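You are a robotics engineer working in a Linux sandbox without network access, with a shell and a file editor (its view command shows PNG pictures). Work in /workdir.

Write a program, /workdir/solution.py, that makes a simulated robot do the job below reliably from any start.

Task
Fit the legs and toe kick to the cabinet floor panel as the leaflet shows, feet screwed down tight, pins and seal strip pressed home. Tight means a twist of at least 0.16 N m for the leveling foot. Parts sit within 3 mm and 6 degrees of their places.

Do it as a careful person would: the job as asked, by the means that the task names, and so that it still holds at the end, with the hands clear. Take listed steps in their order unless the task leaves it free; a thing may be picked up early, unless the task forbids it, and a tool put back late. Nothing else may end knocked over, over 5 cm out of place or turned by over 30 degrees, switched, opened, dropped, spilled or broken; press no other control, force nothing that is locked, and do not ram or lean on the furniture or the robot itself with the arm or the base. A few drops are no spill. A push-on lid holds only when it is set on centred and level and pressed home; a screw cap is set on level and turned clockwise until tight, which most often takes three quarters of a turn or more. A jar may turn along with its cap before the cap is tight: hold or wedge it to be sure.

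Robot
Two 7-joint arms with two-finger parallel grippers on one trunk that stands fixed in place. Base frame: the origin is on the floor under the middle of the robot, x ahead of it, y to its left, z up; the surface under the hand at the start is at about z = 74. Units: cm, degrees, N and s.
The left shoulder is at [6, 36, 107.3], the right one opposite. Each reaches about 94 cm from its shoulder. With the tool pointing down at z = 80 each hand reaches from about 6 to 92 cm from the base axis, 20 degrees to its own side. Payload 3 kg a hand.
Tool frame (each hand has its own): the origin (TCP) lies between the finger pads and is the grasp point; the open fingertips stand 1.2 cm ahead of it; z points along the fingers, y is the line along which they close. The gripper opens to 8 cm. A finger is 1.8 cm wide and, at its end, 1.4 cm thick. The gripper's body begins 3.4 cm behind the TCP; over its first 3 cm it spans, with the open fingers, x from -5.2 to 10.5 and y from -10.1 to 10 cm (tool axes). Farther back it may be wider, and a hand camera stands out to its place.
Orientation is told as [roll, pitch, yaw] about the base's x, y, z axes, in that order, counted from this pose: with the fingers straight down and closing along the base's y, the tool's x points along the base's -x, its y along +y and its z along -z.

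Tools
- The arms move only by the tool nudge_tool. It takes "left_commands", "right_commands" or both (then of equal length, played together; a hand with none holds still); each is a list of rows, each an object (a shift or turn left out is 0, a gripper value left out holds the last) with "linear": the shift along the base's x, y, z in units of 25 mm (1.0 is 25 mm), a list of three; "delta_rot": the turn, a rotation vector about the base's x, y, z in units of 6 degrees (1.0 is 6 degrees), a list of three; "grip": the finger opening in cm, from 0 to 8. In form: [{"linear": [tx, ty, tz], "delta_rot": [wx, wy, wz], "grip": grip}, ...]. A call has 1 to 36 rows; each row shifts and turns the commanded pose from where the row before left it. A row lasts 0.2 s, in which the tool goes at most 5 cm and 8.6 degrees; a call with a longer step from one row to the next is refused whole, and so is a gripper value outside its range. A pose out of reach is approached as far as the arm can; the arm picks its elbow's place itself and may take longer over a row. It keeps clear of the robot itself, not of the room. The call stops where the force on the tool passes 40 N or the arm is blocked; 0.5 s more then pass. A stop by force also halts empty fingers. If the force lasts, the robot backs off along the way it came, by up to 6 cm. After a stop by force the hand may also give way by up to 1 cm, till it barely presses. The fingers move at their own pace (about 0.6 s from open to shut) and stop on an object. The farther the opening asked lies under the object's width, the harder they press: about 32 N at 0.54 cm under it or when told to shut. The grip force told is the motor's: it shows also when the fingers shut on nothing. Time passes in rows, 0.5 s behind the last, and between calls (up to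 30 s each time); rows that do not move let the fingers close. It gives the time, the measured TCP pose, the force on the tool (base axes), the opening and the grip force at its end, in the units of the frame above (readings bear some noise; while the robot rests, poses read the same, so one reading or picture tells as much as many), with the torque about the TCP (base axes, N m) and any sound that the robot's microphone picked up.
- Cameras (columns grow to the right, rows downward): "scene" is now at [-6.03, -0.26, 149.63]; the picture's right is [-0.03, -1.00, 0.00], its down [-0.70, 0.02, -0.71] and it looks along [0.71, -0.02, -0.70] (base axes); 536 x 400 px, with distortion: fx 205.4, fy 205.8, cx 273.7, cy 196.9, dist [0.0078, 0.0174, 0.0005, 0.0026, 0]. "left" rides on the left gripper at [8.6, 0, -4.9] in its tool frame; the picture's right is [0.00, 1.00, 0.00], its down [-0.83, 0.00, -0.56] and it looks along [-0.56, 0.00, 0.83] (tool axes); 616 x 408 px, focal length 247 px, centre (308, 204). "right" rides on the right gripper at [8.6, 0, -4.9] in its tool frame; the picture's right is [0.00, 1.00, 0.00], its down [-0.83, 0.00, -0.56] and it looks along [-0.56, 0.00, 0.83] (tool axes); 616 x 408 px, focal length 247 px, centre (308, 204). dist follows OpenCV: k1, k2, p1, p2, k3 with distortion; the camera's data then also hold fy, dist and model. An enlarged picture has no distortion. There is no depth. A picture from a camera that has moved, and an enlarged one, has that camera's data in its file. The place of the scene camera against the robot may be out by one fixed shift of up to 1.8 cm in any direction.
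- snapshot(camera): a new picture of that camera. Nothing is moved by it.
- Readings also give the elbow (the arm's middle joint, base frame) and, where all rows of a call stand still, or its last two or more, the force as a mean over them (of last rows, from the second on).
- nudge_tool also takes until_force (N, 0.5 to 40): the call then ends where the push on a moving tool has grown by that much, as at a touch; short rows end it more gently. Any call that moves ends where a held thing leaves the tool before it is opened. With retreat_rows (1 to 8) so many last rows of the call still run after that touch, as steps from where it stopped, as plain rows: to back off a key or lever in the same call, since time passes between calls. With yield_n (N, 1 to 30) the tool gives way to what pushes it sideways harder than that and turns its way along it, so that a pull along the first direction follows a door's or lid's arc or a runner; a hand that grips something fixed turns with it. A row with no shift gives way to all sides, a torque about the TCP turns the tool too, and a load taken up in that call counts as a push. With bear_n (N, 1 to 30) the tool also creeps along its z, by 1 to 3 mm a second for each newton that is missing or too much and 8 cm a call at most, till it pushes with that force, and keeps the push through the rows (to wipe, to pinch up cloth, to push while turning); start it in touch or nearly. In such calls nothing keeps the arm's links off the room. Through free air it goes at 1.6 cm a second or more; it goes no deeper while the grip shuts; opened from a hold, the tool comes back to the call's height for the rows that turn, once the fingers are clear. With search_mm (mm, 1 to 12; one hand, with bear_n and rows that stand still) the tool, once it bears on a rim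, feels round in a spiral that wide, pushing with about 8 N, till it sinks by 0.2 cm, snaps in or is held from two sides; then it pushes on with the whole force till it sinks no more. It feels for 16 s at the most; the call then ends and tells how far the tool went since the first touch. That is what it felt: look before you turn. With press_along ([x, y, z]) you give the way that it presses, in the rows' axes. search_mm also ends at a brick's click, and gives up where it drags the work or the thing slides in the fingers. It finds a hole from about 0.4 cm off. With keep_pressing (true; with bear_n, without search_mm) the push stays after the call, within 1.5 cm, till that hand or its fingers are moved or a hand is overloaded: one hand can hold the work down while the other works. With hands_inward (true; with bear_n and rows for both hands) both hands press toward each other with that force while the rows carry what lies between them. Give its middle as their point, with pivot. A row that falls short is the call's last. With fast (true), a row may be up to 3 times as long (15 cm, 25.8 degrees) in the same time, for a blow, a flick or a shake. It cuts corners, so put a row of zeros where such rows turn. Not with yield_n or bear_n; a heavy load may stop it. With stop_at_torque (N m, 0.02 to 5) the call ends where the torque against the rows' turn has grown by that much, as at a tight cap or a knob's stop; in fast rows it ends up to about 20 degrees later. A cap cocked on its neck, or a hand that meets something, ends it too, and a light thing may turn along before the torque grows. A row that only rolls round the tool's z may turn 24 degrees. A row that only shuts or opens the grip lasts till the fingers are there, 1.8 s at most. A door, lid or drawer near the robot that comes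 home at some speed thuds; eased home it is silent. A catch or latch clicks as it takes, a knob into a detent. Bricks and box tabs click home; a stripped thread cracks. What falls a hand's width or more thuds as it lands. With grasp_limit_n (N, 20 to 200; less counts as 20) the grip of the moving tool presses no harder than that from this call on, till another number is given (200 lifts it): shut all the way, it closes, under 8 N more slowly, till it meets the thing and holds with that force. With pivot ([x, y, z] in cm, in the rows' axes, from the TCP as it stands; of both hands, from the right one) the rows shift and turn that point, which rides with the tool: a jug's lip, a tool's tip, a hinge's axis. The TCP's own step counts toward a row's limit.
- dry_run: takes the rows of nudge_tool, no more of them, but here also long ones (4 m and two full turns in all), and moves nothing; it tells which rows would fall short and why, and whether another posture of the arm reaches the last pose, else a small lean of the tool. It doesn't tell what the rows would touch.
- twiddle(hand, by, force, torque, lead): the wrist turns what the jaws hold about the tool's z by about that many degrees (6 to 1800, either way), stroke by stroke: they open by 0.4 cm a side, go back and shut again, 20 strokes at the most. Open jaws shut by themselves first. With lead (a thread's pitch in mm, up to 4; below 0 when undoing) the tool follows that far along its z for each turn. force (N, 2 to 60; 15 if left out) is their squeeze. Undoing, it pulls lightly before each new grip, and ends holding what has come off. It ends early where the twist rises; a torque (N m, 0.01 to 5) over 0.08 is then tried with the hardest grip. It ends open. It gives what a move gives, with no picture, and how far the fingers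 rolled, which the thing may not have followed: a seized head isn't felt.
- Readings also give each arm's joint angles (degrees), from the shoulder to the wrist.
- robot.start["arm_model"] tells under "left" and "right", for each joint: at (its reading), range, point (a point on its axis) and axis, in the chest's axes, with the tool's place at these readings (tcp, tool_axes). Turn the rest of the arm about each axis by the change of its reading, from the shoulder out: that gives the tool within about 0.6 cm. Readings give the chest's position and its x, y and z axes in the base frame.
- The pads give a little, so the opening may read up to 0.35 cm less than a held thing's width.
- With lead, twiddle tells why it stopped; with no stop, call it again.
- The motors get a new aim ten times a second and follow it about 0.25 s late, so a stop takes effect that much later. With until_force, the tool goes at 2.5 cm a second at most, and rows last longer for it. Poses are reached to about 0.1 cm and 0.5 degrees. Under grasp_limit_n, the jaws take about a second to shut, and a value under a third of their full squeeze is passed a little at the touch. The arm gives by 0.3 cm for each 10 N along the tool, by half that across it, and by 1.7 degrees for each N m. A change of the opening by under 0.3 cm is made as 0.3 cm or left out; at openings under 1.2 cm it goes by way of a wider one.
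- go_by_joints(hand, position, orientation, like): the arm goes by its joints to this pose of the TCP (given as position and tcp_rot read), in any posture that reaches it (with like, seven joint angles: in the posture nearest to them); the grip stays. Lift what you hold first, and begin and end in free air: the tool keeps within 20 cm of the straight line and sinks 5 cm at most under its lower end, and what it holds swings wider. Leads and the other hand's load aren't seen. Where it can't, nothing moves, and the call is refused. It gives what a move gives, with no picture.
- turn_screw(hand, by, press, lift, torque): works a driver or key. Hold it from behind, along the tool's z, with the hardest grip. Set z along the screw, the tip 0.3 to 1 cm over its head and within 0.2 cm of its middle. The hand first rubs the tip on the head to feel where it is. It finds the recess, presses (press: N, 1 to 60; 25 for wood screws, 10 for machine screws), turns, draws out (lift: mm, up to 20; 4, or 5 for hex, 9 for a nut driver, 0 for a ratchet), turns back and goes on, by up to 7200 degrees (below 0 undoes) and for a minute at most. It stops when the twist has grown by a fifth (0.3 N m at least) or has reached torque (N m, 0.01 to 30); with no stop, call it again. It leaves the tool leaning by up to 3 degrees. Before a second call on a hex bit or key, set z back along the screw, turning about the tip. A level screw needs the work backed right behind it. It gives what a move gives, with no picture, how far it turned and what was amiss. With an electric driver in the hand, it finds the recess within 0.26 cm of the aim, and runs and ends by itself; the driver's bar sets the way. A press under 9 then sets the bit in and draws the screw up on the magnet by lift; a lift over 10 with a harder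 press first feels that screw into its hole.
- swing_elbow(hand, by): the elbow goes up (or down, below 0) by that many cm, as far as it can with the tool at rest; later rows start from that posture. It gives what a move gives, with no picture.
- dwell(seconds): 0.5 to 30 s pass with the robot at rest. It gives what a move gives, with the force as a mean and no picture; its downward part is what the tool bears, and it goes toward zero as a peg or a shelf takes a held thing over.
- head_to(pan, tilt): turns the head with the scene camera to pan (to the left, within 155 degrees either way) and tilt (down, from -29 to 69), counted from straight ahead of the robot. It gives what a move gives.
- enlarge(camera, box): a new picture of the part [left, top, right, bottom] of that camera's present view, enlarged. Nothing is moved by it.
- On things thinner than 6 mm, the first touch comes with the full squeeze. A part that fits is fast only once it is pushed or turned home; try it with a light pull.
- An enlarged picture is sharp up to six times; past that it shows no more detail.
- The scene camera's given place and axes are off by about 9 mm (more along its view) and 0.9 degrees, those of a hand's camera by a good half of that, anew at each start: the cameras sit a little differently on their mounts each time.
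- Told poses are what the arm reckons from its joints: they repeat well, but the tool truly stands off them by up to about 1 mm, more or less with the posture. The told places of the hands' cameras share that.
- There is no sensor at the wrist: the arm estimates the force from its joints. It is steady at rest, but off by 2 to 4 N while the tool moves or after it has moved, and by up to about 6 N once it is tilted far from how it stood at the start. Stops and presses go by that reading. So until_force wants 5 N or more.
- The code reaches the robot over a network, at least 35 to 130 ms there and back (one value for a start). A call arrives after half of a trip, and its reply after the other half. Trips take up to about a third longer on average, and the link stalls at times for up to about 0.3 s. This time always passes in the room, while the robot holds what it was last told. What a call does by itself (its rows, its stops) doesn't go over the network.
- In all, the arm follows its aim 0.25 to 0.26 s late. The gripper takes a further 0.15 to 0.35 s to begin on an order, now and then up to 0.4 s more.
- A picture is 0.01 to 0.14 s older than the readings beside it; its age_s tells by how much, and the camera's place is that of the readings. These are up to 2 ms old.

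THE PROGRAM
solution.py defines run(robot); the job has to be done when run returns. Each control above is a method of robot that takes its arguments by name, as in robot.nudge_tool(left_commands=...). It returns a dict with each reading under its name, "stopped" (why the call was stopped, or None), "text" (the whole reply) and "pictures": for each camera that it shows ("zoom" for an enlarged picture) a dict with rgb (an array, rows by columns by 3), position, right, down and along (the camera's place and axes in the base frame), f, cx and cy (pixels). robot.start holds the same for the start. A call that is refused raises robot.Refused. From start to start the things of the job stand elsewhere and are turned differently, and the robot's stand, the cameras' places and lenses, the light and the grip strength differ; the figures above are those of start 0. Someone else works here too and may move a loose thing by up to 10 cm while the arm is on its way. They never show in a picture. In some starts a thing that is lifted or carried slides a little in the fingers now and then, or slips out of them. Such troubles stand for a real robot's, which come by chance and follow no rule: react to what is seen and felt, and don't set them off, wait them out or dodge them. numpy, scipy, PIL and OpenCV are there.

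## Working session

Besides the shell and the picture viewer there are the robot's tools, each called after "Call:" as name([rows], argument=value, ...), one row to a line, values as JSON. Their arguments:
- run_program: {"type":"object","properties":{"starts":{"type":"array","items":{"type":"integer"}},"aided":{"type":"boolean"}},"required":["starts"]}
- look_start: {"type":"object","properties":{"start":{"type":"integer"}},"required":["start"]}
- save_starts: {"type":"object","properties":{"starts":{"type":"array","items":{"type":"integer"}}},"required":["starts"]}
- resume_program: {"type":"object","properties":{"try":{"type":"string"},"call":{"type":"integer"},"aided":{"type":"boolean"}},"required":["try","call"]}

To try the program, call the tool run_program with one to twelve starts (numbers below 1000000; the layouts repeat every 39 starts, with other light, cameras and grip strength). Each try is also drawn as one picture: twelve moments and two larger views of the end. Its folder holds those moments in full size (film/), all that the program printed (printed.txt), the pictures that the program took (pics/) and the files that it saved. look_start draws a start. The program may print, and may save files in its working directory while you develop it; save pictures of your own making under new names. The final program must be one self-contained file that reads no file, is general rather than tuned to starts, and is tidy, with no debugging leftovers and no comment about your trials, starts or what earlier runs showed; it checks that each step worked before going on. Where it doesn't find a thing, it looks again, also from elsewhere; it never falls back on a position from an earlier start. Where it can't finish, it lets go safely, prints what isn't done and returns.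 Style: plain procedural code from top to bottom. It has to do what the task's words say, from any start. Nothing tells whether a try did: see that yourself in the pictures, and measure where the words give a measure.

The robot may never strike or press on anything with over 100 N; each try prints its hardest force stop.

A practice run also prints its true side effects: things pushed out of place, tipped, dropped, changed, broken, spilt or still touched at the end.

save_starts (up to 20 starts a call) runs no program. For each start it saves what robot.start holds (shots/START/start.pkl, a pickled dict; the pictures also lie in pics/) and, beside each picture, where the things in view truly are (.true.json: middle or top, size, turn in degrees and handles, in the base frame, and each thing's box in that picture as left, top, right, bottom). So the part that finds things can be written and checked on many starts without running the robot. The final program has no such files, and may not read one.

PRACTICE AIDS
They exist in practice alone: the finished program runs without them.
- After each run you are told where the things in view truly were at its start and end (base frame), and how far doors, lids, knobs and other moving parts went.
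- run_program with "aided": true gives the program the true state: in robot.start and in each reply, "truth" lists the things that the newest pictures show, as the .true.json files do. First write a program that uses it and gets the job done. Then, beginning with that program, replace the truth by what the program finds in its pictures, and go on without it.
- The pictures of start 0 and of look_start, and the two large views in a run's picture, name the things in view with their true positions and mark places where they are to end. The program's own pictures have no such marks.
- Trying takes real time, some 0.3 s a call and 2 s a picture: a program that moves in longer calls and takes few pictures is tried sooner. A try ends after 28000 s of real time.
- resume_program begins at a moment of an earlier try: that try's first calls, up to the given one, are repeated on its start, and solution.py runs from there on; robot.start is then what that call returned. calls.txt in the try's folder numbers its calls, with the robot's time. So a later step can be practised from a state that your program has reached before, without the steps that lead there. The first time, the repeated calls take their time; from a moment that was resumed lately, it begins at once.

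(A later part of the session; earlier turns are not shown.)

```bash
cd /workdir; cat src/e_find.py src/f_plan.py
```

```text
def add(kind, pose, state='loose'):
    STATE['things'].append(dict(kind=kind, pose=pose, state=state, barred=[], missed=[]))
    return STATE['things'][-1]


def standing_poses(kind, level, yaws):
    return [shift(z=level) @ turn(z=yaw) @ resting(kind, (0, 0, -1)) for yaw in yaws]


def search_panel(view):
    poses = standing_poses('panel', TABLE, np.arange(-30, 31, 2.0))
    fits = [fit('panel', pose, [view], [0.5, 0.5, 0.6, 0.6, 0.6, 1])
            for pose in guesses('panel', [view], (52, 90, -18, 18), poses, 8)]
    return max(fits, key=lambda f: f[1], default=(None, 0.0))


def calibrate(hand):
    """Finds how the camera truly sits on the hand, from views of the panel at several turns of the wrist."""
    marks = np.array([[x, y, 0] for x, y in BIG_HOLES])
    for spot in ([60, 6], [68, 14], [54, -4]):
        travel(hand, posture([spot[0], spot[1] * SIDE[hand], 99], 0), 8)
        STATE['cast'].pop(hand, None)
        view = look(hand)
        panel, score = search_panel(view)
        log('panel first', score)  #DEV
        if score < 0.5:
            continue
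        seen = [(view['told'], apply(inv(view['camera']) @ panel, marks))]
        values = np.r_[np.zeros(6), panel[:3, 3] - STATE['offset'][hand], heading(panel[:3, 0])]

        def misfit(v):
            mount, holes = shift(*v[:3]) @ turn(*v[3:6]), apply(shift(*v[6:9]) @ turn(z=v[9]), marks)
            return np.r_[np.ravel([apply(told @ mount, points) - holes for told, points in seen]), 0.05 * v[:6]]

        for yaw, pitch in ((45, 0), (0, -18), (-70, 0), (-95, 30), (-160, 28), (-160, 0)):
            aim = panel[:3, 3] + [-3, 2 * SIDE[hand], 0]
            travel(hand, viewpoint(hand, aim, yaw * SIDE[hand], pitch, 28))
            view = look(hand)
            pose, score = fit('panel', panel, [view], [0.5, 0.5, 0.4, 0.5, 0.5, 0.7])
            log('panel view', yaw, pitch, round(score, 2), read(hand, 'joint angles'))  #DEV
            if score > 0.45:
                seen.append((view['told'], apply(inv(view['camera']) @ pose, marks)))
                values = least_squares(misfit, values, loss='soft_l1', f_scale=0.05).x
                STATE['mount'][hand] = shift(*values[:3]) @ turn(*values[3:6])
                panel = shift(*(values[6:9] + STATE['offset'][hand])) @ turn(z=values[9])
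        errors = abs(misfit(values)[:-6]).reshape(len(seen), -1).mean(1)
        log('calibration', hand, values, errors)  #DEV
        if (errors < 0.13).sum() >= 6:
            known = things('panel') or [add('panel', shift(z=TABLE + 1.8 - panel[2, 3]) @ panel, 'fixed')]
            offset = known[0]['pose'][:3, 3] - values[6:9]
            STATE['offset'][hand] = offset if norm(offset[:2]) < 0.8 else offset * UP
            return
    raise RuntimeError('the panel was not found')


def blockers_for(*parts):
    """The other things that can hide these parts."""
    return solids_of([t for t in things() if t['state'] != 'lost' and not any(t is part for part in parts)])


def overlaps(kind, pose, standing):
    """Whether a part at this pose would take up room that another part has."""
    points = apply(pose, 0.8 * MODELS[kind]['skin'] + 0.2 * MODELS[kind]['middle'])
    return any(((planes[:, :3] @ points.T + planes[:, 3:]).max(0) < 0).mean() > 0.12
               for t in standing if t['kind'] in GRASPS and t['state'] != 'lost'
               for planes in placed_solids([planes_of(MODELS[t['kind']]['corners'])], t['pose']))


def discover(kind, views, region, poses, wanted, tilt=0.3):
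    """Looks for parts of a kind that are not yet known, and adds up to so many of them."""
    doubt = [0.25, 0.25, 0.07 + 0.03 * tilt, tilt, tilt, max(min(15 / MODELS[kind]['radius'], 5), tilt)]
    trials = [pose for pose in guesses(kind, views, region, poses, 60) if not overlaps(kind, pose, things())]
    found = []
    while trials and len(found) < wanted:
        blockers = blockers_for()
        fits = sorted((fit(kind, pose, views, doubt, blockers) for pose in trials[:14]), key=lambda f: -f[1])
        pose, score = max([fit(kind, pose, views, doubt, blockers) for pose, _ in fits[:3]] + fits[:1],
                          key=lambda f: f[1])
        log('discover', kind, desc(pose), score, len(trials))  #DEV
        if score < SURE or overlaps(kind, pose, things()):
            trials = trials[14:]
            continue
        middle = apply(pose, MODELS[kind]['middle']) - apply(level_pose(pose), MODELS[kind]['middle'])
        found.append(add(kind, shift(*middle[:2], poses[0][2, 3] - pose[2, 3]) @ level_pose(pose)))
        trials = [pose for pose in trials if not overlaps(kind, pose, found)]
    return found


SURE = 0.4


def views_of(hand, point, turns, distance=31):
    views = []
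    withdraw(OTHER[hand])
    for ahead, yaw, pitch in turns:
        travel(hand, viewpoint(hand, point + [ahead, 0, 0], yaw * SIDE[hand], pitch, distance), None if hand in STATE['held'] else 8)
        views.append(look(hand))
    return views


# For each hand: its kinds of part, how many, how high their lowest points stand, and their likely turns.
STOCK = dict(left=[('socket', 4, 1.5, range(0, 360, 12)), ('pin', 4, 0.8, [0]), ('leg', 4, 0, range(0, 90, 15))],
             right=[('foot', 4, 0.6, [0]), ('clip', 2, 0, range(0, 360, 12)),
                    ('seal', 1, 0, np.arange(66, 115, 1.5)), ('board', 1, 0.6, np.arange(66, 115, 1.5))])


def survey(hand):
    """Finds the parts on one hand's side of the bench, and what they stand in; gives the views."""
    side, views = SIDE[hand], []
    for turns in ([(-8, 0, 0), (8, 0, 0), (0, -100, 10)], [(-4, 50, 0), (6, -150, 25)], [(-8, -60, 0), (12, -30, -15)]):
        views += views_of(hand, np.array([74, 31 * side, TABLE + 2]), turns)
        for kind, count, height, yaws in STOCK[hand]:
            if len(things(kind)) < count:
                discover(kind, views[-3:], (48, 102, *sorted([8 * side, 52 * side])),
                         standing_poses(kind, TABLE + height, yaws), count - len(things(kind)))
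        for view in views:
            view['cache'].clear()
        if all(len(things(kind)) == count for kind, count, _, _ in STOCK[hand]):
            return views
    for kind, count, _, _ in STOCK[hand]:
        if not things(kind):
            raise RuntimeError(f'no {kind} was found')
        for _ in range(count - len(things(kind))):
            add(kind, shift(74, 31 * side, TABLE), 'lost')
    return views


def note_fixtures(views):
    """Adds the trays and the board's rest, which lie under their parts, and the leaflet on its stand."""
    sockets, feet = [np.array([t['pose'][:3, 3] for t in things(kind, state='loose')]) * [1, 1, 0]
                     for kind in ('socket', 'foot')]
    across = np.mean([t['pose'][:3, 1] for t in things('socket', state='loose')], 0)
    add('socket tray', shift(*sockets.mean(0)) @ turn(z=heading(across)) @ shift(2.8, -1.15, TABLE), 'fixed')
    spokes = feet - feet.mean(0)
    yaw = np.degrees(np.angle(-((spokes[:, 0] + 1j * spokes[:, 1]) ** 4).sum())) / 4
    add('foot tray', shift(*feet.mean(0)) @ turn(z=yaw) @ shift(z=TABLE), 'fixed')
    add('rest', things('board')[0]['pose'] @ shift(z=-0.6), 'fixed')
    poses = [shift(z=TABLE) @ turn(z=yaw) @ resting('leaflet', (0, -1, 0)) for yaw in np.arange(-20, 21, 2.0)]
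    fits = [fit('leaflet', pose, views, [0.5, 0.5, 0.1, 0.1, 0.5, 1], blockers_for())
            for pose in guesses('leaflet', views, (92, 112, -25, 25), poses, 10)]
    log('leaflet', [(desc(p), round(s, 2)) for p, s in sorted(fits, key=lambda f: -f[1])[:2]])  #DEV
    if fits:
        add('leaflet', max(fits, key=lambda f: f[1])[0], 'fixed')


# ---------------------------------------------------------------- choosing a grasp

def directions(*angles):
    return [turn(z=angle)[:3, 0] for angle in angles]


ANY, ENDS = directions(*range(0, 360, 15)), [UP, -UP]
RING = [direction for direction in ANY if abs(direction[1]) > 0.8]

# Where a part may be held: a point in it, its width there, the directions in which the fingers may close,
# and how far ahead of the tool's centre that point may lie. The best come first.
GRASPS = {
    'socket': [((0, 0, 1.6), 4.15, ANY, (0.4, 0.75, 0)), ((0, 0, 0.25), 4.76, directions(90, 270), (0, 0.5))],
    'pin': [((0, 0, 0.6), 1.5, ANY, (0.8, 0.95)), ((0, 0, 0.95), 1.5, ANY, (0.9, 0)),
            ((0, 0, -0.3), 2.95, ENDS, (0.75, 0.95))],
    'leg': [((0, 0, 6.2), 3.2, ANY, (0, 0.6, 0.9)), ((0, 0, 4.6), 3.2, ANY, (0.2, 0.9)),
            ((0, 0, 2.9), 3.2, ANY, (0.2, 0.9)), ((0, 0, 0.9), 2.4, directions(0, 90, 180, 270), (0.4, 0.9)),
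            ((0, 0, 3.6), 7.2, ENDS, (0.2, 0.7))],
    'clip': [((0, 0, 0.6), 4.3, RING, (0.85, 1.05, 0)), ((0.575, 0, 0.6), 5.45, directions(0, 180), (0.85, 1.05, 0)),
             ((3.15, 0, 2.4), 2.0, directions(90, 270), (0.3, 0.8)),
             *(((x, y, 0.6), 1.2, ENDS, (0.5,)) for x, y in circle(1.9, start=110, end=250, count=3))],
    'foot': [((0, 0, 0.7), 4.75, ANY, (0.75, 1.0, 0)), ((0, 0, -1.0), 2.0, ANY, (0.4, 0.9)),
             ((0, 0, -0.3), 3.4, ENDS, (0.4,))],
    'board': [((0, 0, 7.2), 1.6, directions(0, 180), (0.2, 0.6, 0.9))],
    'seal': [((0, y, 0.6), 2.1, directions(0, 180), (0.85, 1.1, 1.35)) for y in (0, 3, -3)]
            + [((0, 0, 0.6), 1.2, ENDS, (0, 0.5))],
}
PITCHES = np.array([turn(y=pitch) for pitch in range(0, 360, 5)])
HOVER = 4.5


def grasps_of(kind, pose):
    """All ways to hold a part that lies in this pose: their costs, tool poses in the part's frame, and widths."""
    up, found = pose[2, :3], []
    levelling = turn(z=wrap(heading(up), 15) if abs(up[2]) < 0.99 else 0)
    for rank, (centre, width, closings, depths) in enumerate(GRASPS[kind]):
        offsets = [(0.2 * k + abs(aside), shift(aside, 0, -depth))
                   for k, depth in enumerate(depths) for aside in (0, 0.45, -0.45)]
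        for closing in apply(levelling, closings) if len(closings) > 4 else closings:
            ahead = np.eye(3)[0] if closings is ENDS else -UP
            upright = shift(*centre)
            upright[:3, :3] = np.c_[np.cross(closing, ahead), closing, ahead]
            turned = upright @ PITCHES
            found += [(0.4 * rank + cost, grasp @ offset, width)
                      for grasp in turned[slant(pose @ turned) < 9] for cost, offset in offsets]
    return [np.array(column) for column in zip(*found)]


def slant(poses):
    """What it costs that the tool leans and that its fingers do not close level; more than 9 will not do."""
    side, ahead = abs(poses[..., 2, 1]), -poses[..., 2, 2]
    lean = np.degrees(np.arccos(ahead.clip(-1, 1)))
    return lean / 50 + 0.08 * (lean > 3) + 2 * side + 99 * ((side > 0.58) | (lean > 56))


def hindrance(hand, poses, opening, room):
    """What it costs to come down to tool poses with the fingers this far open; more than 9 cannot be done."""
    cost = np.maximum(strain(hand, poses), strain(hand, shift(z=HOVER) @ poses))
    cost += 99 * (clearance(poses, np.vstack(HAND_BODY), room[1]) < 0.1)
    free = cost < 9
    cost[free] += [99, 0.4, 0.4] @ (hand_clearance(poses[free], (opening + 0 * cost)[free], room) < 0.1)
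    return cost


def penalties(part, poses):
    """What it costs to try tool poses again that have not worked with this part."""
    return sum(cost * (norm((poses - other) * [1, 1, 1, 0.15], axis=(1, 2)) < 0.35) for other, cost in part['barred'])


def shuts_freely(kind, grasps, widths):
    """Whether the fingers can shut to these widths without meeting another portion of the part."""
    points = apply_each(grasps, finger_points(widths + 0.3))
    return np.all([(points @ planes[:, :3].T + planes[:, 3]).max(-1).min(-1) > 0.06
                   for planes in MODELS[kind]['solids']], 0)


def in_batches(costs, size, best):
    """Yields the indices of costs, the lowest first, for as long as they can still beat the best move."""
    order = np.argsort(costs)
    for first in range(0, len(order), size):
        batch = order[first:first + size]
        if costs[batch[0]] >= best['cost'] - 0.02:
            return
        yield batch[costs[batch] < best['cost']]


def best_move(hand, part, pose, goals, room):
    """The cheapest grasp and goal (cost, pose) with which a part that lies in this pose can be taken and put there."""
    kind, best = part['kind'], dict(cost=9.0)
    extras, ends = (np.array(column) for column in zip(*goals))
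    around = np.maximum(room, room_of([dict(kind=kind, pose=pose)], MARGINS[:1]))
    costs, grasps, widths = grasps_of(kind, pose)
    starts = pose @ grasps
    rolls = wrist_state(hand, starts)[1]
    costs += slant(starts) + penalties(part, starts) + abs(rolls - read(hand, 'joint angles')[6]) / 700
    attitudes = ends[np.unique(ends[:, 2, :3].round(2), axis=0, return_index=True)[1]]
    least = costs + strain(hand, starts) + np.min([slant(end @ grasps) for end in attitudes], 0)
    for batch in in_batches(least, 48, best):
        openings = np.minimum(widths[batch] + [[1.4], [0.8]], 8.0)
        ways = np.array([hindrance(hand, starts[batch], opening, around) for opening in openings]) + [[0], [0.5]]
        picks = costs[batch] + ways.min(0) + 99 * ~shuts_freely(kind, grasps[batch], widths[batch])
        tools = ends @ grasps[batch, None]
        totals = picks[:, None] + extras + slant(tools) + abs(wrist_state(hand, tools)[1] - rolls[batch, None]) / 500
        totals += 99 * (strain(hand, tools) > 9) + 3 * np.maximum(0, -tools[..., 2, 0] - 0.42)
        for pairs in in_batches(totals.ravel(), 64, best):
            rows, columns = np.unravel_index(pairs, totals.shape)
            full = totals[rows, columns] + hindrance(hand, tools[rows, columns], widths[batch[rows]] + 0.8, room)
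            row, index = rows[full.argmin()], columns[full.argmin()]
            if full.min() < best['cost']:
                best.update(cost=full.min(), hand=hand, grasp=grasps[batch[row]], width=widths[batch[row]],
                            opening=openings[ways[:, row].argmin(), row], goal=ends[index], index=index)
    return best if 'hand' in best else None
```

```bash
cd /workdir; sed -n 1,330p src/g_steps.py
```

```text
# ---------------------------------------------------------------- where the parts belong

# For each kind: the hand that fits it, how far above its place it first meets its mate, and the heights above
# its place at which the fingers may let it go.
FITTING = dict(socket=('left', 1.1, [0]), pin=('left', 1.8, [0.45, 0.95]), leg=('left', 1.7, [0]),
               clip=('right', 5.5, [0.8, 1.3, 2.0]), foot=('right', 2.0, [0]), board=('right', 2.05, [0]),
               seal=('right', 0.9, [0]))
MATES = dict(socket='panel', pin='socket', leg='socket', clip='leg', foot='leg', board='clip', seal='board')


def panel():
    return things('panel')[0]


def move_panel(pose):
    """Takes note that the panel, with all that is on it, now lies at this pose."""
    change = pose @ inv(panel()['pose'])
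    for thing in [panel(), *things(state='fitted')]:
        thing['pose'] = change @ thing['pose']


def on_panel(kind, corner=None):
    return next(iter(things(kind, state='fitted', corner=corner)), None)


def place_of(kind, corner=None):
    base = panel()['pose']
    if kind == 'seal':
        return level_pose(on_panel('board')['pose']) @ shift(z=7.4)
    if kind == 'board':
        return base @ shift(11.53)
    x, y = BIG_HOLES[corner]
    if kind == 'clip':
        return base @ shift(x, y, 2.2)
    offsets = dict(socket=shift(), pin=shift(TAB, 0, 0.5), leg=shift(z=0.5), foot=shift(z=7.7))
    return base @ shift(x, y) @ turn(z=-90 * np.sign(y)) @ offsets[kind]


def spin_of(part):
    """How far a fitted socket or clip has to be turned about its axis to point the right way."""
    return wrap(heading(place_of(part['kind'], part['corner'])[:3, 0]) - heading(part['pose'][:3, 0]))


# ---------------------------------------------------------------- keeping track of the parts

def refit(thing, views, doubt):
    """Fits a known thing to views anew; tells whether it was seen at its place."""
    fitter = fit_closely if thing['kind'] in LONG else fit
    pose, score = fitter(thing['kind'], thing['pose'], views, doubt, blockers_for(thing))
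    log('refit', thing['kind'], 'by', (pose[:3, 3] - thing['pose'][:3, 3]), rotation_of(pose @ inv(thing['pose'])).round(1), 'score', score)  #DEV
    seen = score > 0.3 and norm(pose[:3, 3] - thing['pose'][:3, 3]) < 1.2
    if seen:
        thing['pose'] = pose
    return seen


def refit_work(views):
    """Fits the panel and all that is on it as one body; tells whether it was seen."""
    group = [(t['kind'], t['pose'], blockers_for(t)) for t in [panel(), *things(state='fitted')]]
    pivot = panel()['pose'][:3, 3]
    fits = [fit_group(group, pivot, views, [0.2, 0.2, 0.07, 0, 0, 0.7])]
    if fits[0][1] < 0.45:
        fits.append(fit_group(group, pivot, views, [0.7, 0.7, 0.07, 0, 0, 2.0]))
    motion, score = max(fits, key=lambda f: f[1])
    log('refit work by', apply(motion, pivot) - pivot, rotation_of(motion).round(1), 'score', score, len(fits))  #DEV
    if score > 0.33:
        move_panel(level_pose(motion @ panel()['pose']))
    return score > 0.33


def find_work(hand):
    """Looks for the panel afresh."""
    for yaw in (0, -50, 40):
        views = views_of(hand, np.array([68, 0, TABLE + 2]), [(0, yaw, 0)], 34)
        pose, score = search_panel(views[0])
        if score > 0.35:
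            move_panel(shift(z=TABLE + 1.8 - pose[2, 3]) @ level_pose(pose))
            if refit_work(views):
                return
    raise RuntimeError('the panel was not found again')


def refit_held(hand, views):
    """Measures how the held part sits in the fingers. It slides most readily downward, and turns between the pads."""
    part, pose = STATE['held'][hand], tool(hand)
    sideways = unit(np.cross(pose[:3, 1], UP))
    axes = np.c_[sideways, pose[:3, 1], np.cross(sideways, pose[:3, 1])]
    doubt = [0.2, 0.15, 0.2, 0.5, 1.0, 0.7] if part['kind'] in LONG else [0.04, 0.03, 0.15, 0.3, 0.6, 2.0]
    group = [(part['kind'], part['pose'], blockers_for(part))]
    fits = [fit_group(group, pose[:3, 3], views, doubt, axes)]
    if fits[0][1] < 0.45:
        motion, score = fit_group(group, pose[:3, 3], views, 4 * np.array(doubt), axes)
        fits.append((motion, score - 0.05))
    motion, score = max(fits, key=lambda f: f[1])
    log('held', part['kind'], 'by', apply(inv(pose) @ motion, pose[:3, 3]), rotation_of(inv(pose) @ motion @ pose).round(1), 'score', score, len(fits))  #DEV
    if score > 0.25:
        part['pose'] = motion @ part['pose']
        part['grip'] = inv(pose) @ part['pose']


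def seen_in_place(part, views):
    """Whether a fitted part is seen fully down in its place. Notes how a socket or clip has spun there."""
    kind, place = part['kind'], part['pose']
    doubt = [0.15, 0.15, 0.2, 0.5, 0.5, 0.5] if kind in LONG else [0.04, 0.04, 0.2, 0.2, 0.2, 2.5]
    spins = kind in ('socket', 'clip')
    pose, score = (fit if kind == 'leg' else fit_closely)(kind, place, views, doubt, blockers_for(part), (0, 0, 0))
    error = inv(place_of(kind, part['corner'])) @ pose
    log('in place', kind, part['corner'], desc(error), 'score', score, truth_of(part))  #DEV
    if score < 0.3 or abs(error[2, 3]) > 0.38 or norm(error[:2, 3]) > 0.3 or lean_of(error) > 4:
        return False
    if spins or kind in LONG:
        part['pose'] = place @ turn(z=heading((inv(place) @ pose)[:3, 0])) if spins else level_pose(pose)
    return True


def supports(region):
    """The heights of the surfaces on which a part can lie, each with its share of a region (x0, x1, y0, y1)."""
    found = [(TABLE, region)]
    for thing in things('panel') + things('socket tray') + things('foot tray'):
        corners = apply(thing['pose'], MODELS[thing['kind']]['corners'])
        low, high = np.maximum(corners.min(0)[:2], region[::2]), np.minimum(corners.max(0)[:2], region[1::2])
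        if (high - low > 1).all():
            found.append((corners[:, 2].max(), (low[0], high[0], low[1], high[1])))
    return found


def search_round(part, views, centre, reach):
    """The best pose and score for a lost part near a point, among all the ways in which it can have come to lie."""
    kind, last = part['kind'], part['pose']
    region = (centre[0] - reach, centre[0] + reach, centre[1] - reach, centre[1] + reach)
    step = np.clip(70 / MODELS[kind]['radius'], 3, 20)
    lying = [turn(z=yaw) @ pose for pose in (resting(kind, down) for down in DOWNS[kind])
             for yaw in yaws_of(kind, pose, step)]
    trials = [shift(z=-drop) @ last for drop in np.arange(0, middle_of(part)[2] - TABLE, 0.5)]
    trials += guesses(kind, views, region, [shift(*-middle_of(part)[:2]) @ pose for pose in trials], 12)
    for level, share in supports(region):
        trials += guesses(kind, views, share, [shift(z=level) @ pose for pose in lying], 30)
    trials = [pose for pose in trials if not overlaps(kind, pose, others(part))]
    blockers, lean = blockers_for(part), min(16 / MODELS[kind]['radius'], 6)
    doubt = np.array([0.3, 0.3, 0.2, lean, lean, lean])

    def best(fits, count):
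        rated = [(pose, score - 0.05 * sum(norm(apply(pose, MODELS[kind]['middle']) - miss) < 0.8
                                           for miss in part['missed']))
                 for pose, score in fits if not overlaps(kind, pose, others(part))]
        return sorted(rated, key=lambda f: -f[1])[:count]

    fits = best([fit(kind, pose, views, doubt, blockers) for pose in trials], 6)
    fits = best([fit(kind, pose, views, doubt, blockers) for pose, _ in fits], 2) + fits[:1]
    fits = best([fit_closely(kind, pose, views, 0.5 * doubt, blockers) for pose, _ in fits], 3)
    log('search', kind, len(trials), [(desc(p), round(float(s), 2)) for p, s in fits])  #DEV
    return fits[0] if fits else (None, 0.0)


def find_again(part):
    """Looks for a part that was dropped or moved: first round its last place, then all over the bench."""
    last, best = middle_of(part), (None, 0.0)
    spots = sorted(product((60, 82), (-31, 0, 31)), key=lambda spot: norm(spot - last[:2]))
    for index, spot in enumerate([last[:2], *spots, last[:2]]):
        hand = 'left' if spot[1] + 8 * SIDE[FITTING[part['kind']][0]] > 0 else 'right'
        turns = [(0, 0, 0), (0, -75, 10), (0, 50, 0)] if index < 7 else [(0, -35, 20), (0, -140, 25), (0, 20, -20)]
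        views = views_of(hand, np.r_[spot, TABLE + 2], turns, 25 if index % 7 == 0 else 31)
        refit_work(views)
        best = max(best, search_round(part, views, spot, 12 if index % 7 == 0 else 18), key=lambda f: f[1])
        if best[1] > 0.5 - 0.02 * index:
            part.update(pose=best[0], state='loose', strayed=True)
            log('found again', part['kind'], desc(part['pose']), best[1], truth_of(part))  #DEV
            return
    raise RuntimeError(f"the {part['kind']} was not found again")


# ---------------------------------------------------------------- taking a part and letting it go

def choose(part, goals, hands):
    """How to take a part to one of its goals, with the first of the hands that can; None if there is no way."""
    room = room_of(others(part))
    for hand in hands:
        for _ in range(6):
            move = best_move(hand, part, part['pose'], goals, room)
            if move is None:
                break
            stops = [shift(z=lift) @ end @ move['grasp'] for end in (part['pose'], move['goal']) for lift in (HOVER, 0)]
            log('choose', part['kind'], hand, 'cost', move['cost'], numbers_of(hand, stops[1]).round(1), numbers_of(hand, stops[3]).round(1), 'open', move['opening'], 'at', move['grasp'][:3, 3].round(2))  #DEV
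            if max(stop[2, 2] for stop in stops) < -0.98 or arm_can(hand, stops):
                return move
            part['barred'].append((stops[1], 9.0))
    return None


def take(part, move):
    """Looks at a part from just above and, if it lies where it was, takes it and lifts it."""
    hand, kind = move['hand'], part['kind']
    withdraw(OTHER[hand])
    travel(hand, shift(z=HOVER) @ part['pose'] @ move['grasp'], move['opening'])
    turning = min(12 / MODELS[kind]['radius'], 3)
    height, leaning = (0.1, turning / 2) if part.get('strayed') else (0.04, turning / 12)
    if not refit(part, [look(hand)], [0.2, 0.2, height, leaning, leaning, turning]):
        part['state'] = 'lost'
        part['missed'].append(middle_of(part))
        raise RuntimeError(f'the {kind} is not where it was')
    target = part['pose'] @ move['grasp']
    if not step_to(hand, shift(z=1.6) @ target, 1.0, until_force=12):
        step_to(hand, target, 0.5, until_force=10)
    width = set_grip(hand, 0) if error_of(hand, target) < 0.35 else 0
    if not -0.45 < width - move['width'] < 0.25:
        set_grip(hand, move['opening'])
        glide(hand, shift(z=HOVER) @ tool(hand))
        part['state'] = 'lost'
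        part['barred'].append((target, 1.0))
        part['missed'].append(middle_of(part))
        raise RuntimeError(f'the {kind} did not come to lie between the fingers')
    grip = inv(tool(hand)) @ part['pose']
    grip[1, 3] -= (grip @ move['grasp'])[1, 3]
    part.update(grip=grip, width=width, origin=part['pose'], state='held', snaps=STATE['snaps'], adopted=False)
    STATE['held'][hand] = part
    glide(hand, shift(z=2.5) @ tool(hand), 0.8)


def holding_at(hand, pose, height=0.0):
    """The tool's pose with the held part so far above a pose."""
    return shift(z=height) @ pose @ inv(STATE['held'][hand]['grip'])


def height_over(hand, pose):
    return tool(hand)[2, 3] - holding_at(hand, pose)[2, 3]


def let_go(hand, **features):
    part = STATE['held'].pop(hand)
    part.update({'pose': tool(hand) @ part['grip'], 'hand': hand, **features})
    if read(hand, 'opening') < part['width'] + 0.6:
        set_grip(hand, part['width'] + 0.9)
    glide(hand, shift(z=HOVER) @ tool(hand), 1.5)


def space_map(heights, level):
    """For each cell, how far it is to the nearest thing that stands higher than a level."""
    return CELL * cv2.distanceTransform((heights < level + 0.25).astype(np.uint8), cv2.DIST_L2, 5)


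def free_spots(part):
    """The places on the panel and the bench that have the most room round them."""
    heights, rated = room_of(others(part), [0])[0], []
    for level in (TABLE, panel()['pose'][2, 3]):
        space = space_map(level + abs(heights - level), level)
        for point in np.mgrid[59:80:1.5, -45:46:1.5, level:level + 1].reshape(3, -1).T:
            rated.append((min(space[cells_of(point)], 8) - norm(point[:2] - [65, 0]) / 40, point))
    spots = []
    for _, point in sorted(rated, key=lambda r: -r[0]):
        if len(spots) < 3 and all(norm(point - spot) > 6 for spot in spots):
            spots.append(point)
    return spots


def places_to_rest(part, poses):
    """Free places (cost, pose) for a part that is to lie in one of these ways; the more upright the better."""
    places = [(0.2 * k + lean_of(pose) / 25, shift(*spot) @ turn(z=yaw) @ pose)
              for k, spot in enumerate(free_spots(part)) for pose in poses for yaw in range(0, 360, 30)]
    heights = room_of(others(part), [0])[0]
    return [(cost, pose) for cost, pose in places if clearance(pose, MODELS[part['kind']]['skin'], heights) > -0.3]


def set_down(hand, goal):
    travel(hand, holding_at(hand, goal, 2.5))
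    step_to(hand, holding_at(hand, goal, -0.4), 0.3, until_force=7)
    let_go(hand, state='lost')


def put_aside(hand):
    """Sets the held part down where there is room; a long one goes back to where it was taken."""
    part = STATE['held'][hand]
    glide(hand, shift(z=2) @ tool(hand), 1.0, until_force=15)
    if part['kind'] in LONG:
        return set_down(hand, part['origin'])
    costs, goals = zip(*places_to_rest(part, [resting(part['kind'], -(tool(hand) @ part['grip'])[2, :3])]))
    tools = np.array([holding_at(hand, goal) for goal in goals])
    swings = abs(wrist_state(hand, tools)[1] - read(hand, 'joint angles')[6]) / 200
    set_down(hand, goals[np.argmin(costs + swings + hindrance(hand, tools, part['width'] + 0.8, room_of(others())))])


def first_move(part, places, goals, hands):
    """A move to one of the places, if possible one from which the part can go on to a goal."""
    room, first = room_of(others(part)), None
    for _ in range(6):
        move = choose(part, places, hands) if places else None
        if move is None:
            break
        if any(best_move(hand, part, move['goal'], goals, room) for hand in hands):
            return move
        first = first or move
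        places = [(cost, pose) for cost, pose in places if norm(pose - move['goal']) > 1.2]
    return first


def ways_to_shove(part, hands):
    """Pushes with the shut fingers that a part is free to follow: cost, hand, the tool's first pose, the shift."""
    skin, middle = MODELS[part['kind']]['skin'], middle_of(part)
    points, room = apply(part['pose'], skin), room_of(others(part), (0, *MARGINS))
    around, floor = np.maximum(room[1:], room_of([part], MARGINS[:1])), points[:, 2].min()
    space = sum(np.minimum(space_map(room[0], floor + height), 4 + height) for height in (0.3, 4))
    tilts = [np.zeros(3), *(lean * axis for lean in (15, 30) for axis in ANY[::3])]
    attitudes = np.array([posture([0, 0, 0], yaw, tilt) for yaw in range(0, 360, 15) for tilt in tilts])
    tips = apply_each(attitudes, np.vstack(finger_pieces(0)[::2]))
    for hand, direction, rise in product(hands, ANY[::2], (0.2, 0.6 * (points[:, 2].max() - floor))):
        starts, behind = attitudes.copy(), ((points - middle) @ direction).min() - 0.5 - (tips @ direction).max(1)
        starts[:, :3, 3] = middle + np.outer(behind, direction)
        starts[:, 2, 3] = floor + rise - tips[..., 2].min(1)
        costs, least = hindrance(hand, starts, 0, around), slant(starts) + penalties(part, starts) + rise
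        for length in range(1, 11):
            slide, end, free = shift(*length * direction), middle + length * direction, costs < 9
            if not free.any() or end[0] < 55 or clearance(slide @ part['pose'], skin, room[0]) < -0.4:
                break
            costs[free] = np.maximum(costs[free], hindrance(hand, slide @ starts[free], 0, room[1:]))
            if costs.min() < 9 and length % 2 == 0:
                best = np.argmin(costs + least)
                yield costs[best] + least[best] + length / 20 - space[cells_of(end)] / 2, hand, starts[best], slide


def shove(part, goals, hands):
    """Pushes a part that no hand can take toward more room, if possible to where it can go on to a goal."""
    ways, room = sorted(ways_to_shove(part, hands), key=lambda way: way[0]), room_of(others(part))
    if not ways:
        part.update(state='lost', missed=[*part['missed'], middle_of(part)])
        raise RuntimeError(f"the {part['kind']} lies where no hand can get at it")
    _, hand, start, slide = next((way for way in ways[:30] if best_move(way[1], part, way[3] @ part['pose'], goals, room)),
                                 ways[0])
    log('shove', part['kind'], hand, numbers_of(hand, start).round(1), slide[:3, 3])  #DEV
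    part['barred'].append((start, 1.0))
```

```bash
cd /workdir; sed -n 330,600p src/g_steps.py; cat src/h_main.py src/dev_hooks.py src/x_end.py src/x_resume.py; cat dev/build.py
```

```text
    part['barred'].append((start, 1.0))
    push(hand, start, slide @ start)
    part.update(state='lost', pose=slide @ part['pose'])


def push(hand, start, end):
    withdraw(OTHER[hand])
    travel(hand, shift(z=HOVER) @ start, 0)
    step_to(hand, start, 0.8, until_force=10)
    step_to(hand, end, 0.5, until_force=10)
    glide(hand, shift(z=HOVER) @ tool(hand), 1.5)


def turn_over(part, goals, hands):
    """Lays a part that cannot go straight to a goal nearer to upright, or else where there is more room."""
    kind, lean, down = part['kind'], lean_of(part['pose']), -part['pose'][2, :3]
    poses = [shift(z=0.7 * (less > 0)) @ resting(kind, apply(turn(z=heading(down) + side) @ turn(y=-less), -UP))
             for less in LEANS[kind] if less < lean - 10 for side in range(0, 360, 90 if lean > 150 else 360)]
    better, roomier = places_to_rest(part, poses), places_to_rest(part, [resting(kind, down)])
    move = first_move(part, better, goals, hands) or first_move(part, roomier, goals + better, hands)
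    if move is None:
        return shove(part, roomier or goals, hands)
    take(part, move)
    set_down(move['hand'], move['goal'])


# ---------------------------------------------------------------- setting a part in its place

def views_along(hand):
    """Views of the toe kick from one end and from aslant, by the hand that is free."""
    point, views = apply(place_of('board'), [-0.8, 7 * SIDE[hand], 6]), []
    for yaw, pitch in ((-45, -22), (-90, -24)):
        travel(hand, viewpoint(hand, point, yaw * SIDE[hand], pitch, 29), 8)
        views.append(look(hand))
    return views


def line_up(hand, corner, yaw):
    """Holds the part just over its place, measures both, and gives the pose that it is to go to."""
    kind = STATE['held'][hand]['kind']

    def goal():
        swing = -spin_of(on_panel('socket', corner)) if kind == 'pin' else 0
        return place_of(kind, corner) @ shift(-TAB) @ turn(z=swing) @ shift(TAB) @ turn(z=yaw)

    aside = shift(0.7 * (kind == 'board'))
    travel(hand, holding_at(hand, goal() @ aside, FITTING[kind][1] + (0.9 if kind in LONG else 1.8)))
    views = views_along(OTHER[hand]) if kind in LONG else [look(hand)]
    refit_held(hand, views)
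    if not refit_work(views):
        find_work(OTHER[hand] if kind in LONG else hand)
        return None
    if kind in ('pin', 'seal'):
        seen_in_place(on_panel('socket', corner) if kind == 'pin' else on_panel('board'), views)
    return goal()


def lower(hand, goal, entry, stop):
    """Lowers the held part into its mate until it is stop above its goal, feeling for the way in if it catches."""
    for height, pace, force in ((entry + 0.7, 1.0, 12), (entry + 0.25, 0.4, 10), (stop - 0.15, 0.25, 9)):
        if height < height_over(hand, goal):
            step_to(hand, holding_at(hand, goal, height), pace, until_force=force)
    log('lowered', tool(hand)[:3, 3] - holding_at(hand, goal)[:3, 3], rotation_of(tool(hand) @ inv(holding_at(hand, goal))).round(1))  #DEV
    if height_over(hand, goal) > max(stop + 0.2, entry - 0.7):
        play(hand, [{}] * 5, bear_n=10, search_mm=4, press_along=[0, 0, -1])
        log('searched', tool(hand)[:3, 3] - holding_at(hand, goal)[:3, 3])  #DEV
    return height_over(hand, goal) < stop + 0.3


def lower_pin(hand, goal, corner, stop):
    """Sets the pin's tip in the socket's tab, swings the tab over the panel's hole with it, and lowers it."""
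    socket = on_panel('socket', corner)
    axis, spin = shift(*socket['pose'][:3, 3]), spin_of(socket)
    log('spin', spin)  #DEV
    if abs(spin) < 1.2:
        return lower(hand, goal, 1.8, stop)
    if not lower(hand, goal, 1.8, 1.52):
        return False
    swings = [axis @ turn(z=angle) @ inv(axis) for angle in np.linspace(0, spin, int(abs(spin) / 4) + 2)[1:]]
    play(hand, rows_for(tool(hand), [swing @ tool(hand) for swing in swings]), until_force=12)
    socket['pose'] = swings[-1] @ socket['pose']
    return lower(hand, swings[-1] @ goal, 1.3, stop)


def lower_board(hand, goal):
    """Brings the board's face up to the tongues and slides it down them, so that its brackets go over them."""
    for aside, height in ((0.6, 2.6), (-0.15, 2.5), (-0.15, 1.2), (0, -0.15)):
        step_to(hand, holding_at(hand, goal @ shift(aside), height), 0.25, until_force=8)
        log('board', aside, height, tool(hand)[:3, 3] - holding_at(hand, goal)[:3, 3], rotation_of(tool(hand) @ inv(holding_at(hand, goal))).round(1))  #DEV
        if height_over(hand, goal) > max(height, 0) + 0.35:
            return False
    return True


def lower_seal(hand, goal):
    for height, pace in ((1.4, 0.4), (1.1, 0.3), (-0.4, 0.15)):
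        step_to(hand, holding_at(hand, goal, height), pace, until_force=14)
        log('seal', height, tool(hand)[:3, 3] - holding_at(hand, goal)[:3, 3], rotation_of(tool(hand) @ inv(holding_at(hand, goal))).round(1))  #DEV
    return height_over(hand, goal) < 1.0


def screw_down(hand):
    """Turns the foot until it is tight, and tells whether it got so."""
    for _ in range(4):
        stopped = call('twiddle', hand=hand, by=1800, force=20, torque=0.3, lead=4)['stopped']
        if stopped:
            return 'torque' in stopped
    return False


def insert(hand, corner, yaw, stop):
    """Lines the held part up and puts it into its mate; tells whether it went in."""
    kind = STATE['held'][hand]['kind']
    goal, entry = line_up(hand, corner, yaw), FITTING[kind][1]
    if goal is None:
        return False
    if kind == 'pin':
        return lower_pin(hand, goal, corner, stop)
    if kind in LONG:
        return (lower_board if kind == 'board' else lower_seal)(hand, goal)
    return lower(hand, goal, entry, 1.55 if kind == 'foot' else stop)


def set_in(part, corner):
    """Takes a part to its place and leaves it there."""
    kind = part['kind']
    first, _, stops = FITTING[kind]
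    hands = [first, OTHER[first]]
    ways = [(0.6 * k, stop, yaw) for k, stop in enumerate(stops) for yaw in range(0, 360, SYMMETRY[kind] or 15)]
    goals = [(cost, place_of(kind, corner) @ shift(z=stop) @ turn(z=yaw)) for cost, stop, yaw in ways]
    move = choose(part, goals, hands)
    if move is None:
        turn_over(part, goals, hands)
        return
    take(part, move)
    hand, (_, stop, yaw) = move['hand'], ways[move['index']]
    if not any(insert(hand, corner, yaw, stop) for _ in range(3)):
        put_aside(hand)
        for mate in things(MATES[kind], state='fitted'):
            if corner in (None, mate['corner']):
                inspect(mate, at_hand=False)
        raise RuntimeError(f'the {kind} did not go into its place')
    tight = kind == 'foot' and screw_down(hand)
    let_go(hand, state='fitted', corner=corner, done=False, tight=tight, pose=place_of(kind, corner) @ turn(z=yaw))


def easiest(point, yaws, opening, hands):
    """The hand, and its pose at a point with one of these turns, that comes down most easily."""
    poses, room = np.array([posture(point, yaw) for yaw in yaws]), room_of(others())
    costs = np.array([hindrance(hand, shift(z=0.4) @ poses, opening, room) + 2 * rank
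                      + abs(wrist_state(hand, poses)[1] - read(hand, 'joint angles')[6]) / 300
                      for rank, hand in enumerate(hands)])
    row, column = np.unravel_index(costs.argmin(), costs.shape)
    return hands[row], poses[column]


def press(hand, pose, force):
    """Presses down with the shut fingers to a tool pose; tells how far above it they come to rest."""
    withdraw(OTHER[hand])
    if read(hand, 'opening') > 0.3:
        set_grip(hand, 0)
    travel(hand, shift(z=2.5) @ pose)
    step_to(hand, shift(z=1.0) @ pose, 0.5, until_force=10)
    step_to(hand, shift(z=-0.3 - 0.03 * force) @ pose, 0.15, until_force=force)
    height = tool(hand)[2, 3] - pose[2, 3]
    log('pressed', force, height)  #DEV
    glide(hand, shift(z=2.5) @ pose)
    return height


def press_home(part, spots):
    """Presses on spots of a part's top, harder if no snap is heard; tells whether it is fully down at all of them."""
    place, hands = place_of(part['kind'], part['corner']), [part['hand'], OTHER[part['hand']]]
    yaws = heading(place[:3, 0]) + np.array([0, 180, 20, -20, 160, 200, 90, -90])
    for force in (24, 38):
        heights = [press(*easiest(apply(place, spot) + 1.2 * UP, yaws, 0, hands), force) for spot in spots]
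        if STATE['snaps'] > part['snaps'] and max(heights) < 0.45:
            return True
    return max(np.abs(heights)) < 0.35


def tighten(foot):
    """Takes hold of a foot that stands in its leg and screws it down; tells whether it got tight."""
    hand, pose = easiest(apply(foot['pose'], [0, 0, 1.45]), range(0, 360, 30), 6.2, HANDS[::-1])
    withdraw(OTHER[hand])
    travel(hand, shift(z=HOVER) @ pose, 6.2)
    step_to(hand, pose, 0.8, until_force=10)
    foot.update(tight=screw_down(hand), hand=hand, pose=place_of('foot', foot['corner']))
    glide(hand, shift(z=HOVER) @ tool(hand), 1.5)
    return foot['tight']


def square_clip(clip, hand):
    """Turns a clip on its leg by shutting the fingers on its tongue where the tongue ought to be."""
    place = place_of('clip', clip['corner'])
    _, pose = easiest(apply(place, [3.5, 0, 4.0]), heading(place[:3, 0]) + np.array([0, 180]), 7.5, [hand])
    withdraw(OTHER[hand])
    travel(hand, shift(z=HOVER) @ pose, 7.5)
    step_to(hand, pose, 0.6, until_force=10)
    set_grip(hand, 2.05)
    set_grip(hand, 4)
    glide(hand, shift(z=HOVER) @ pose, 1.5)
    clip['pose'] = place


def inspect(part, at_hand=True):
    """Looks whether a fitted part sits in its place: from where the hand is, and if in doubt from two more sides."""
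    hand = part['hand']
    for first in (True, False):
        if first and part['kind'] in LONG:
            withdraw('right')
            views = views_along('left')
        elif first and at_hand:
            views = [look(hand)]
        else:
            turns = [(0, -30, -12), (0, -110, 15)] if first else [(0, 10, 0), (0, -70, 10)]
            views = views_of(hand, middle_of(part), turns, 22)
        if refit_work(views) and seen_in_place(part, views):
            return
    part['state'] = 'lost'
    raise RuntimeError(f"the {part['kind']} does not sit in its place")


def finish(part):
    """Presses home what has to be pressed, and makes sure that the part is as it should be."""
    kind, fast = part['kind'], True
    if kind == 'foot':
        fast = part['tight'] or tighten(part)
    if kind in ('pin', 'seal'):
        fast = press_home(part, [(0, y, 1.2) for y in ((0, -11, 11) if kind == 'seal' else (0,))])
    inspect(part)
    if not fast:
        raise RuntimeError(f'the {kind} is not fast')
    part['done'] = True


def adopt(part, corner):
    """Counts a part as set in its place if that is where it was found again."""
    kind, place = part['kind'], place_of(part['kind'], corner)
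    error = inv(place) @ part['pose']
    highest = dict(pin=1.1, foot=2.1, seal=0.7).get(kind, 0.38)
    askew = kind in ('socket', 'clip', 'board') and abs(heading(error[:3, 0])) > 40
    if norm(error[:2, 3]) < 0.3 and -0.4 < error[2, 3] < highest and lean_of(error) < 6 and not askew:
        height = max(error[2, 3], 0) if kind == 'foot' else 0
        part.update(state='fitted', corner=corner, done=False, tight=False, adopted=True, hand=FITTING[kind][0],
                    pose=place @ shift(z=height) @ turn(z=heading(error[:3, 0])))


def pull_panel():
    """Draws the panel near by its two near sockets, so that either hand reaches all of its holes."""
    for corner, hand in enumerate(HANDS):
        def hold(height):
            return posture(apply(place_of('socket', corner), [0, 0, 2 + height]), -90 * SIDE[hand])

        travel(hand, hold(HOVER), 5.8)
        if not refit_work([look(hand)]) or step_to(hand, hold(0), 1.0, until_force=12):
            raise RuntimeError('the panel could not be taken by its sockets')
    call('nudge_tool', left_commands=[dict(grip=0)], right_commands=[dict(grip=0)])
    start = panel()['pose']
    goal, yaw = shift(62.6, 0, start[2, 3]), heading(start[:3, 0])
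    motions = [shift(*(start + s * (goal - start))[:3, 3]) @ turn(z=yaw * (1 - s)) @ inv(start)
               for s in np.linspace(0, 1, 25)[1:]]
    call('nudge_tool', **{f'{hand}_commands': rows_for(tool(hand), [m @ tool(hand) for m in motions]) for hand in HANDS})
    move_panel(goal)
    call('nudge_tool', left_commands=[dict(grip=5.6)], right_commands=[dict(grip=5.6)])
    call('nudge_tool', **{f'{hand}_commands': [dict(linear=[0, 0, 0.7])] * 4 for hand in HANDS})
    withdraw('right')
    if not refit_work([look('left')]):
        find_work('left')


# ---------------------------------------------------------------- the job

STEPS = [*product(['socket', 'pin'], range(4)), *product(['leg'], (3, 2, 1, 0)), ('clip', 2), ('clip', 3),
         *product(['foot'], (2, 3, 0, 1)), ('board', None), ('seal', None)]
CORNERS = {0: 'near left ', 1: 'near right ', 2: 'far left ', 3: 'far right ', None: ''}


def get_ready():
    """Calibrates both hand cameras and finds all the parts."""
    views = []
    STATE['things'] = []
    for hand in HANDS[::-1]:
        STATE['offset'][hand], STATE['mount'][hand] = np.zeros(3), np.eye(4)
        withdraw(OTHER[hand])
        calibrate(hand)
        views += views_of(hand, np.array([88, 8 * SIDE[hand], TABLE + 6]), [(0, 0, -15)]) + survey(hand)[2:3]
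    note_fixtures(views)


def steps_left():
    return [(kind, corner) for kind, corner in STEPS if not things(kind, state='fitted', corner=corner, done=True)]


def check_clips():
    for hand, corner in (('left', 2), ('right', 3)):
        clip = on_panel('clip', corner)
        for _ in range(3):
            views = views_of(hand, apply(clip['pose'], [3, 0, 2]), [(0, -80, 10)], 20)
            if not (refit_work(views) and seen_in_place(clip, views)):
                inspect(clip)
            if abs(spin_of(clip)) < 4.5:
                break
            square_clip(clip, hand)


def do_step(kind, corner):
    for part in things(state='lost'):
        find_again(part)
    for part in things(kind, state='loose', adopted=False):
        if on_panel(kind, corner) is None:
            adopt(part, corner)
    if on_panel(kind, corner) is None:
        if (kind, corner) not in STEPS[:2] and panel()['pose'][0, 3] > 63.6 and not things('leg', state='fitted'):
            pull_panel()
        if kind == 'board':
            check_clips()
        set_in(min(things(kind, state='loose'),
                   key=lambda t: t['pose'][0, 3] + 0.3 * abs(t['pose'][1, 3]) - 100 * t.get('strayed', 0)), corner)
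    if on_panel(kind, corner):
        finish(on_panel(kind, corner))


def lift_clear(hand):
    """Lets go of what a hand holds and lifts it clear; an arm that has stretched through is bent again."""
    if hand in STATE['held']:
        let_go(hand, state='lost')
    if tool(hand)[2, 3] < 93:
        glide(hand, shift(z=93 - tool(hand)[2, 3]) @ tool(hand))
    if read(hand, 'joint angles')[3] < 27:
        call('go_by_joints', hand=hand, position=list(rest_pose(hand)[:3, 3]), orientation=[0, 0, 0],
             like=[0, -20, 0, 135, 0, 65, 0])


def succeeds(action, *arguments):
    """Does an action; tells whether it went through, and prints what went wrong if not."""
    try:
        action(*arguments)
    except (RuntimeError, STATE['robot'].Refused) as trouble:
        print(trouble)
        log('TROUBLE', trouble)  #DEV
        return False
    return True


def free_hands():
    for hand in HANDS:
        if hand in STATE['held']:
            succeeds(put_aside, hand)
        succeeds(lift_clear, hand)


def run(robot):
    STATE.update(robot=robot, reading=robot.start)
    for hand in HANDS:
        STATE['bias'][hand] = (camera_of(robot.start['pictures'][hand]) @ inv(MOUNT))[:3, 3] - read(hand, 'position')
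        STATE['offset'][hand] = np.zeros(3)
    ready = any(succeeds(get_ready) for _ in range(3))
    tries = dict.fromkeys(STEPS, 0)
    while ready and steps_left() and tries[steps_left()[0]] < 7:
        step = steps_left()[0]
        checkpoint('%s%s_%d' % (*step, tries[step]))  #DEV
        tries[step] += 1
        if not succeeds(do_step, *step):
            free_hands()
    for hand in HANDS:
        succeeds(withdraw, hand)
    log('real', time.time() - DEV['t0'], 'cpu', time.process_time(), 'left', steps_left())  #DEV
    missing = ', '.join(CORNERS[corner] + kind for kind, corner in steps_left())
    print(f'Not done: {missing}.' if missing else 'Done.')


DEV = dict(log=open('log.txt', 'w'), views=0, calls=0, truth={}, save=True, t0=time.time())  #DEV
np.set_printoptions(precision=3, suppress=True, linewidth=220)  #DEV
def log(*a):  #DEV
    t = STATE['reading']['time'] if STATE['reading'] else 0  #DEV
    print('[%d %.0f]' % (DEV['calls'], t), *[round(x, 3) if isinstance(x, float) else x for x in a], file=DEV['log'], flush=True)  #DEV
def desc(T): return '%s yaw %.1f lean %.1f' % (T[:3, 3].round(2), heading(T[:3, 0]), lean_of(T))  #DEV
def dev_call(name, arguments, reply):  #DEV
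    DEV['calls'] += 1  #DEV
    if 'truth' in reply: DEV['truth'] = reply['truth']  #DEV
    if name in ('nudge_tool', 'twiddle', 'dwell'):  #DEV
        hand = arguments.get('hand') or ('left' if 'left_commands' in arguments else 'right')  #DEV
        extra = {k: str(v).split('; the commanded')[0].replace('the force on the tool changed by as much as was asked', 'FORCE') for k, v in reply.items() if not k.startswith(('left_', 'right_', 'chest', 'head', 'stopped in', 'left joints', 'right joints')) and k not in ('text', 'time', 'pictures', 'truth') and v}  #DEV
        opts = {k: v for k, v in arguments.items() if not k.endswith('commands')}  #DEV
        log('    .', hand[0], len(arguments.get(hand + '_commands', [])), opts or '', tool(hand)[:3, 3].round(2), read(hand, 'tcp_rot'), 'F', read(hand, 'contact_force'), 'g', read(hand, 'opening'), read(hand, 'finger_force'), extra or '')  #DEV
def dev_view(hand, picture, view):  #DEV
    DEV['views'] += 1; view['id'] = DEV['views']  #DEV
    log('    view', view['id'], hand, picture['f'])  #DEV
    if DEV['save']: pickle.dump(dict(picture=dict(picture, rgb=cv2.imencode('.png', picture['rgb'])[1]), camera=view['camera'], cast=STATE['cast'][hand], fingers=view['fingers'], tool=view['tool'], told=view['told'], truth=DEV['truth'], things=[dict(kind=t['kind'], pose=t['pose'], state=t['state']) for t in things()]), open('v%03d.pkl' % view['id'], 'wb'))  #DEV
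def checkpoint(name):  #DEV
    log('CHECKPOINT', name, 'call', DEV['calls'])  #DEV
    pickle.dump(({k: v for k, v in STATE.items() if k not in ('robot', 'reading')}, DEV['calls']), open('cp_%s.pkl' % name, 'wb'))  #DEV
def truth_of(part):  #DEV
    c = middle_of(part); T = DEV['truth']  #DEV
    t = min(T, key=lambda t: norm(np.array(t['centre']) - c)) if T else None  #DEV
    return t and (t['name'], t['centre'], t['yaw'], t['tilt'], t['foot_top_z'])  #DEV
def resume(robot):  #DEV
    if 'RESUME' not in globals(): return False  #DEV
    import base64  #DEV
    state, DEV['calls'] = pickle.loads(base64.b64decode(RESUME)); DEV['views'] = 200  #DEV
    STATE.update(state); STATE.update(robot=robot, reading=robot.start)  #DEV
    if 'left_position' not in robot.start: call('dwell', seconds=0.5)  #DEV
    return True  #DEV
def dev_end():
    def zoom(hand, pts):
        look(hand, np.array(pts))
    try:
        rest = things('rest')[0]
        views_of('right', rest['pose'][:3, 3], [(0, 0, 0), (0, -80, 10)], 20)
        withdraw('right')
        if on_panel('board'):
            b = on_panel('board')['pose']
            for pt, yaw, pitch, d in (((0, 15, 7), -90, -40, 16), ((-1, 11.2, 5), -90, 15, 16), ((-1, 11.2, 5), -70, -25, 18)):
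                p = apply(b, pt)
                travel('left', viewpoint('left', p, yaw, pitch, d), 8); zoom('left', [p])
            withdraw('left')
        f = on_panel('foot', 0)
        pose = posture(apply(f['pose'], [0, 0, 1.45]), 60)
        travel('right', shift(z=HOVER) @ pose, 6.2); step_to('right', pose, 0.8, until_force=10)
        for tq in (0.18, 0.35, 0.5, 0.7):
            r = call('twiddle', hand='right', by=120, force=20, torque=tq, lead=4)
            log('torque test', tq, r.get('heard'), r.get('right_torque'), truth_of(f), truth_of(panel()))
        glide('right', shift(z=8) @ tool('right'))
    except Exception as e:
        log('dev_end', repr(e))

_run = run
def run(robot):
    global get_ready
    resume(robot)
    bias = dict(STATE['bias']); offset = dict(STATE['offset'])
    for t in things(): t.setdefault('barred', []); t.setdefault('missed', [])
    def get_ready(): STATE['bias'], STATE['offset'] = bias, offset
    class R:
        Refused = robot.Refused
        start = dict(STATE['reading'], pictures={h: dict(position=[0,0,0], right=[1,0,0], down=[0,1,0], along=[0,0,1]) for h in HANDS})
        def __getattr__(self, n): return getattr(robot, n)
    _run(R())
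import sys, re, os, base64
# usage: build.py main_file [final] [resume=runs/xxx/cp_name.pkl]
order = ['a_geo', 'b_vis', 'c_search', 'd_arm', 'e_find', 'f_plan', 'g_steps']
text = ''.join(open('/workdir/src/%s.py' % n).read() for n in order)
final = 'final' in sys.argv
if not final: text += open('/workdir/src/dev_hooks.py').read()
for n in sys.argv[1:]:
    if n.startswith('resume='):
        import pickle
        data = open('/workdir/' + n[7:], 'rb').read(); print('resume at call', pickle.loads(data)[1])
        text += '\nRESUME = %r\n' % base64.b64encode(data).decode() + open('/workdir/src/x_resume.py').read()
    elif n != 'final': text += open('/workdir/src/%s.py' % n).read()
if final: text = ''.join(l for l in text.splitlines(True) if not l.rstrip().endswith('#DEV'))
open('/workdir/solution.py', 'w').write(text)
compile(text, 'solution.py', 'exec'); print(len(text.splitlines()), 'lines')
```

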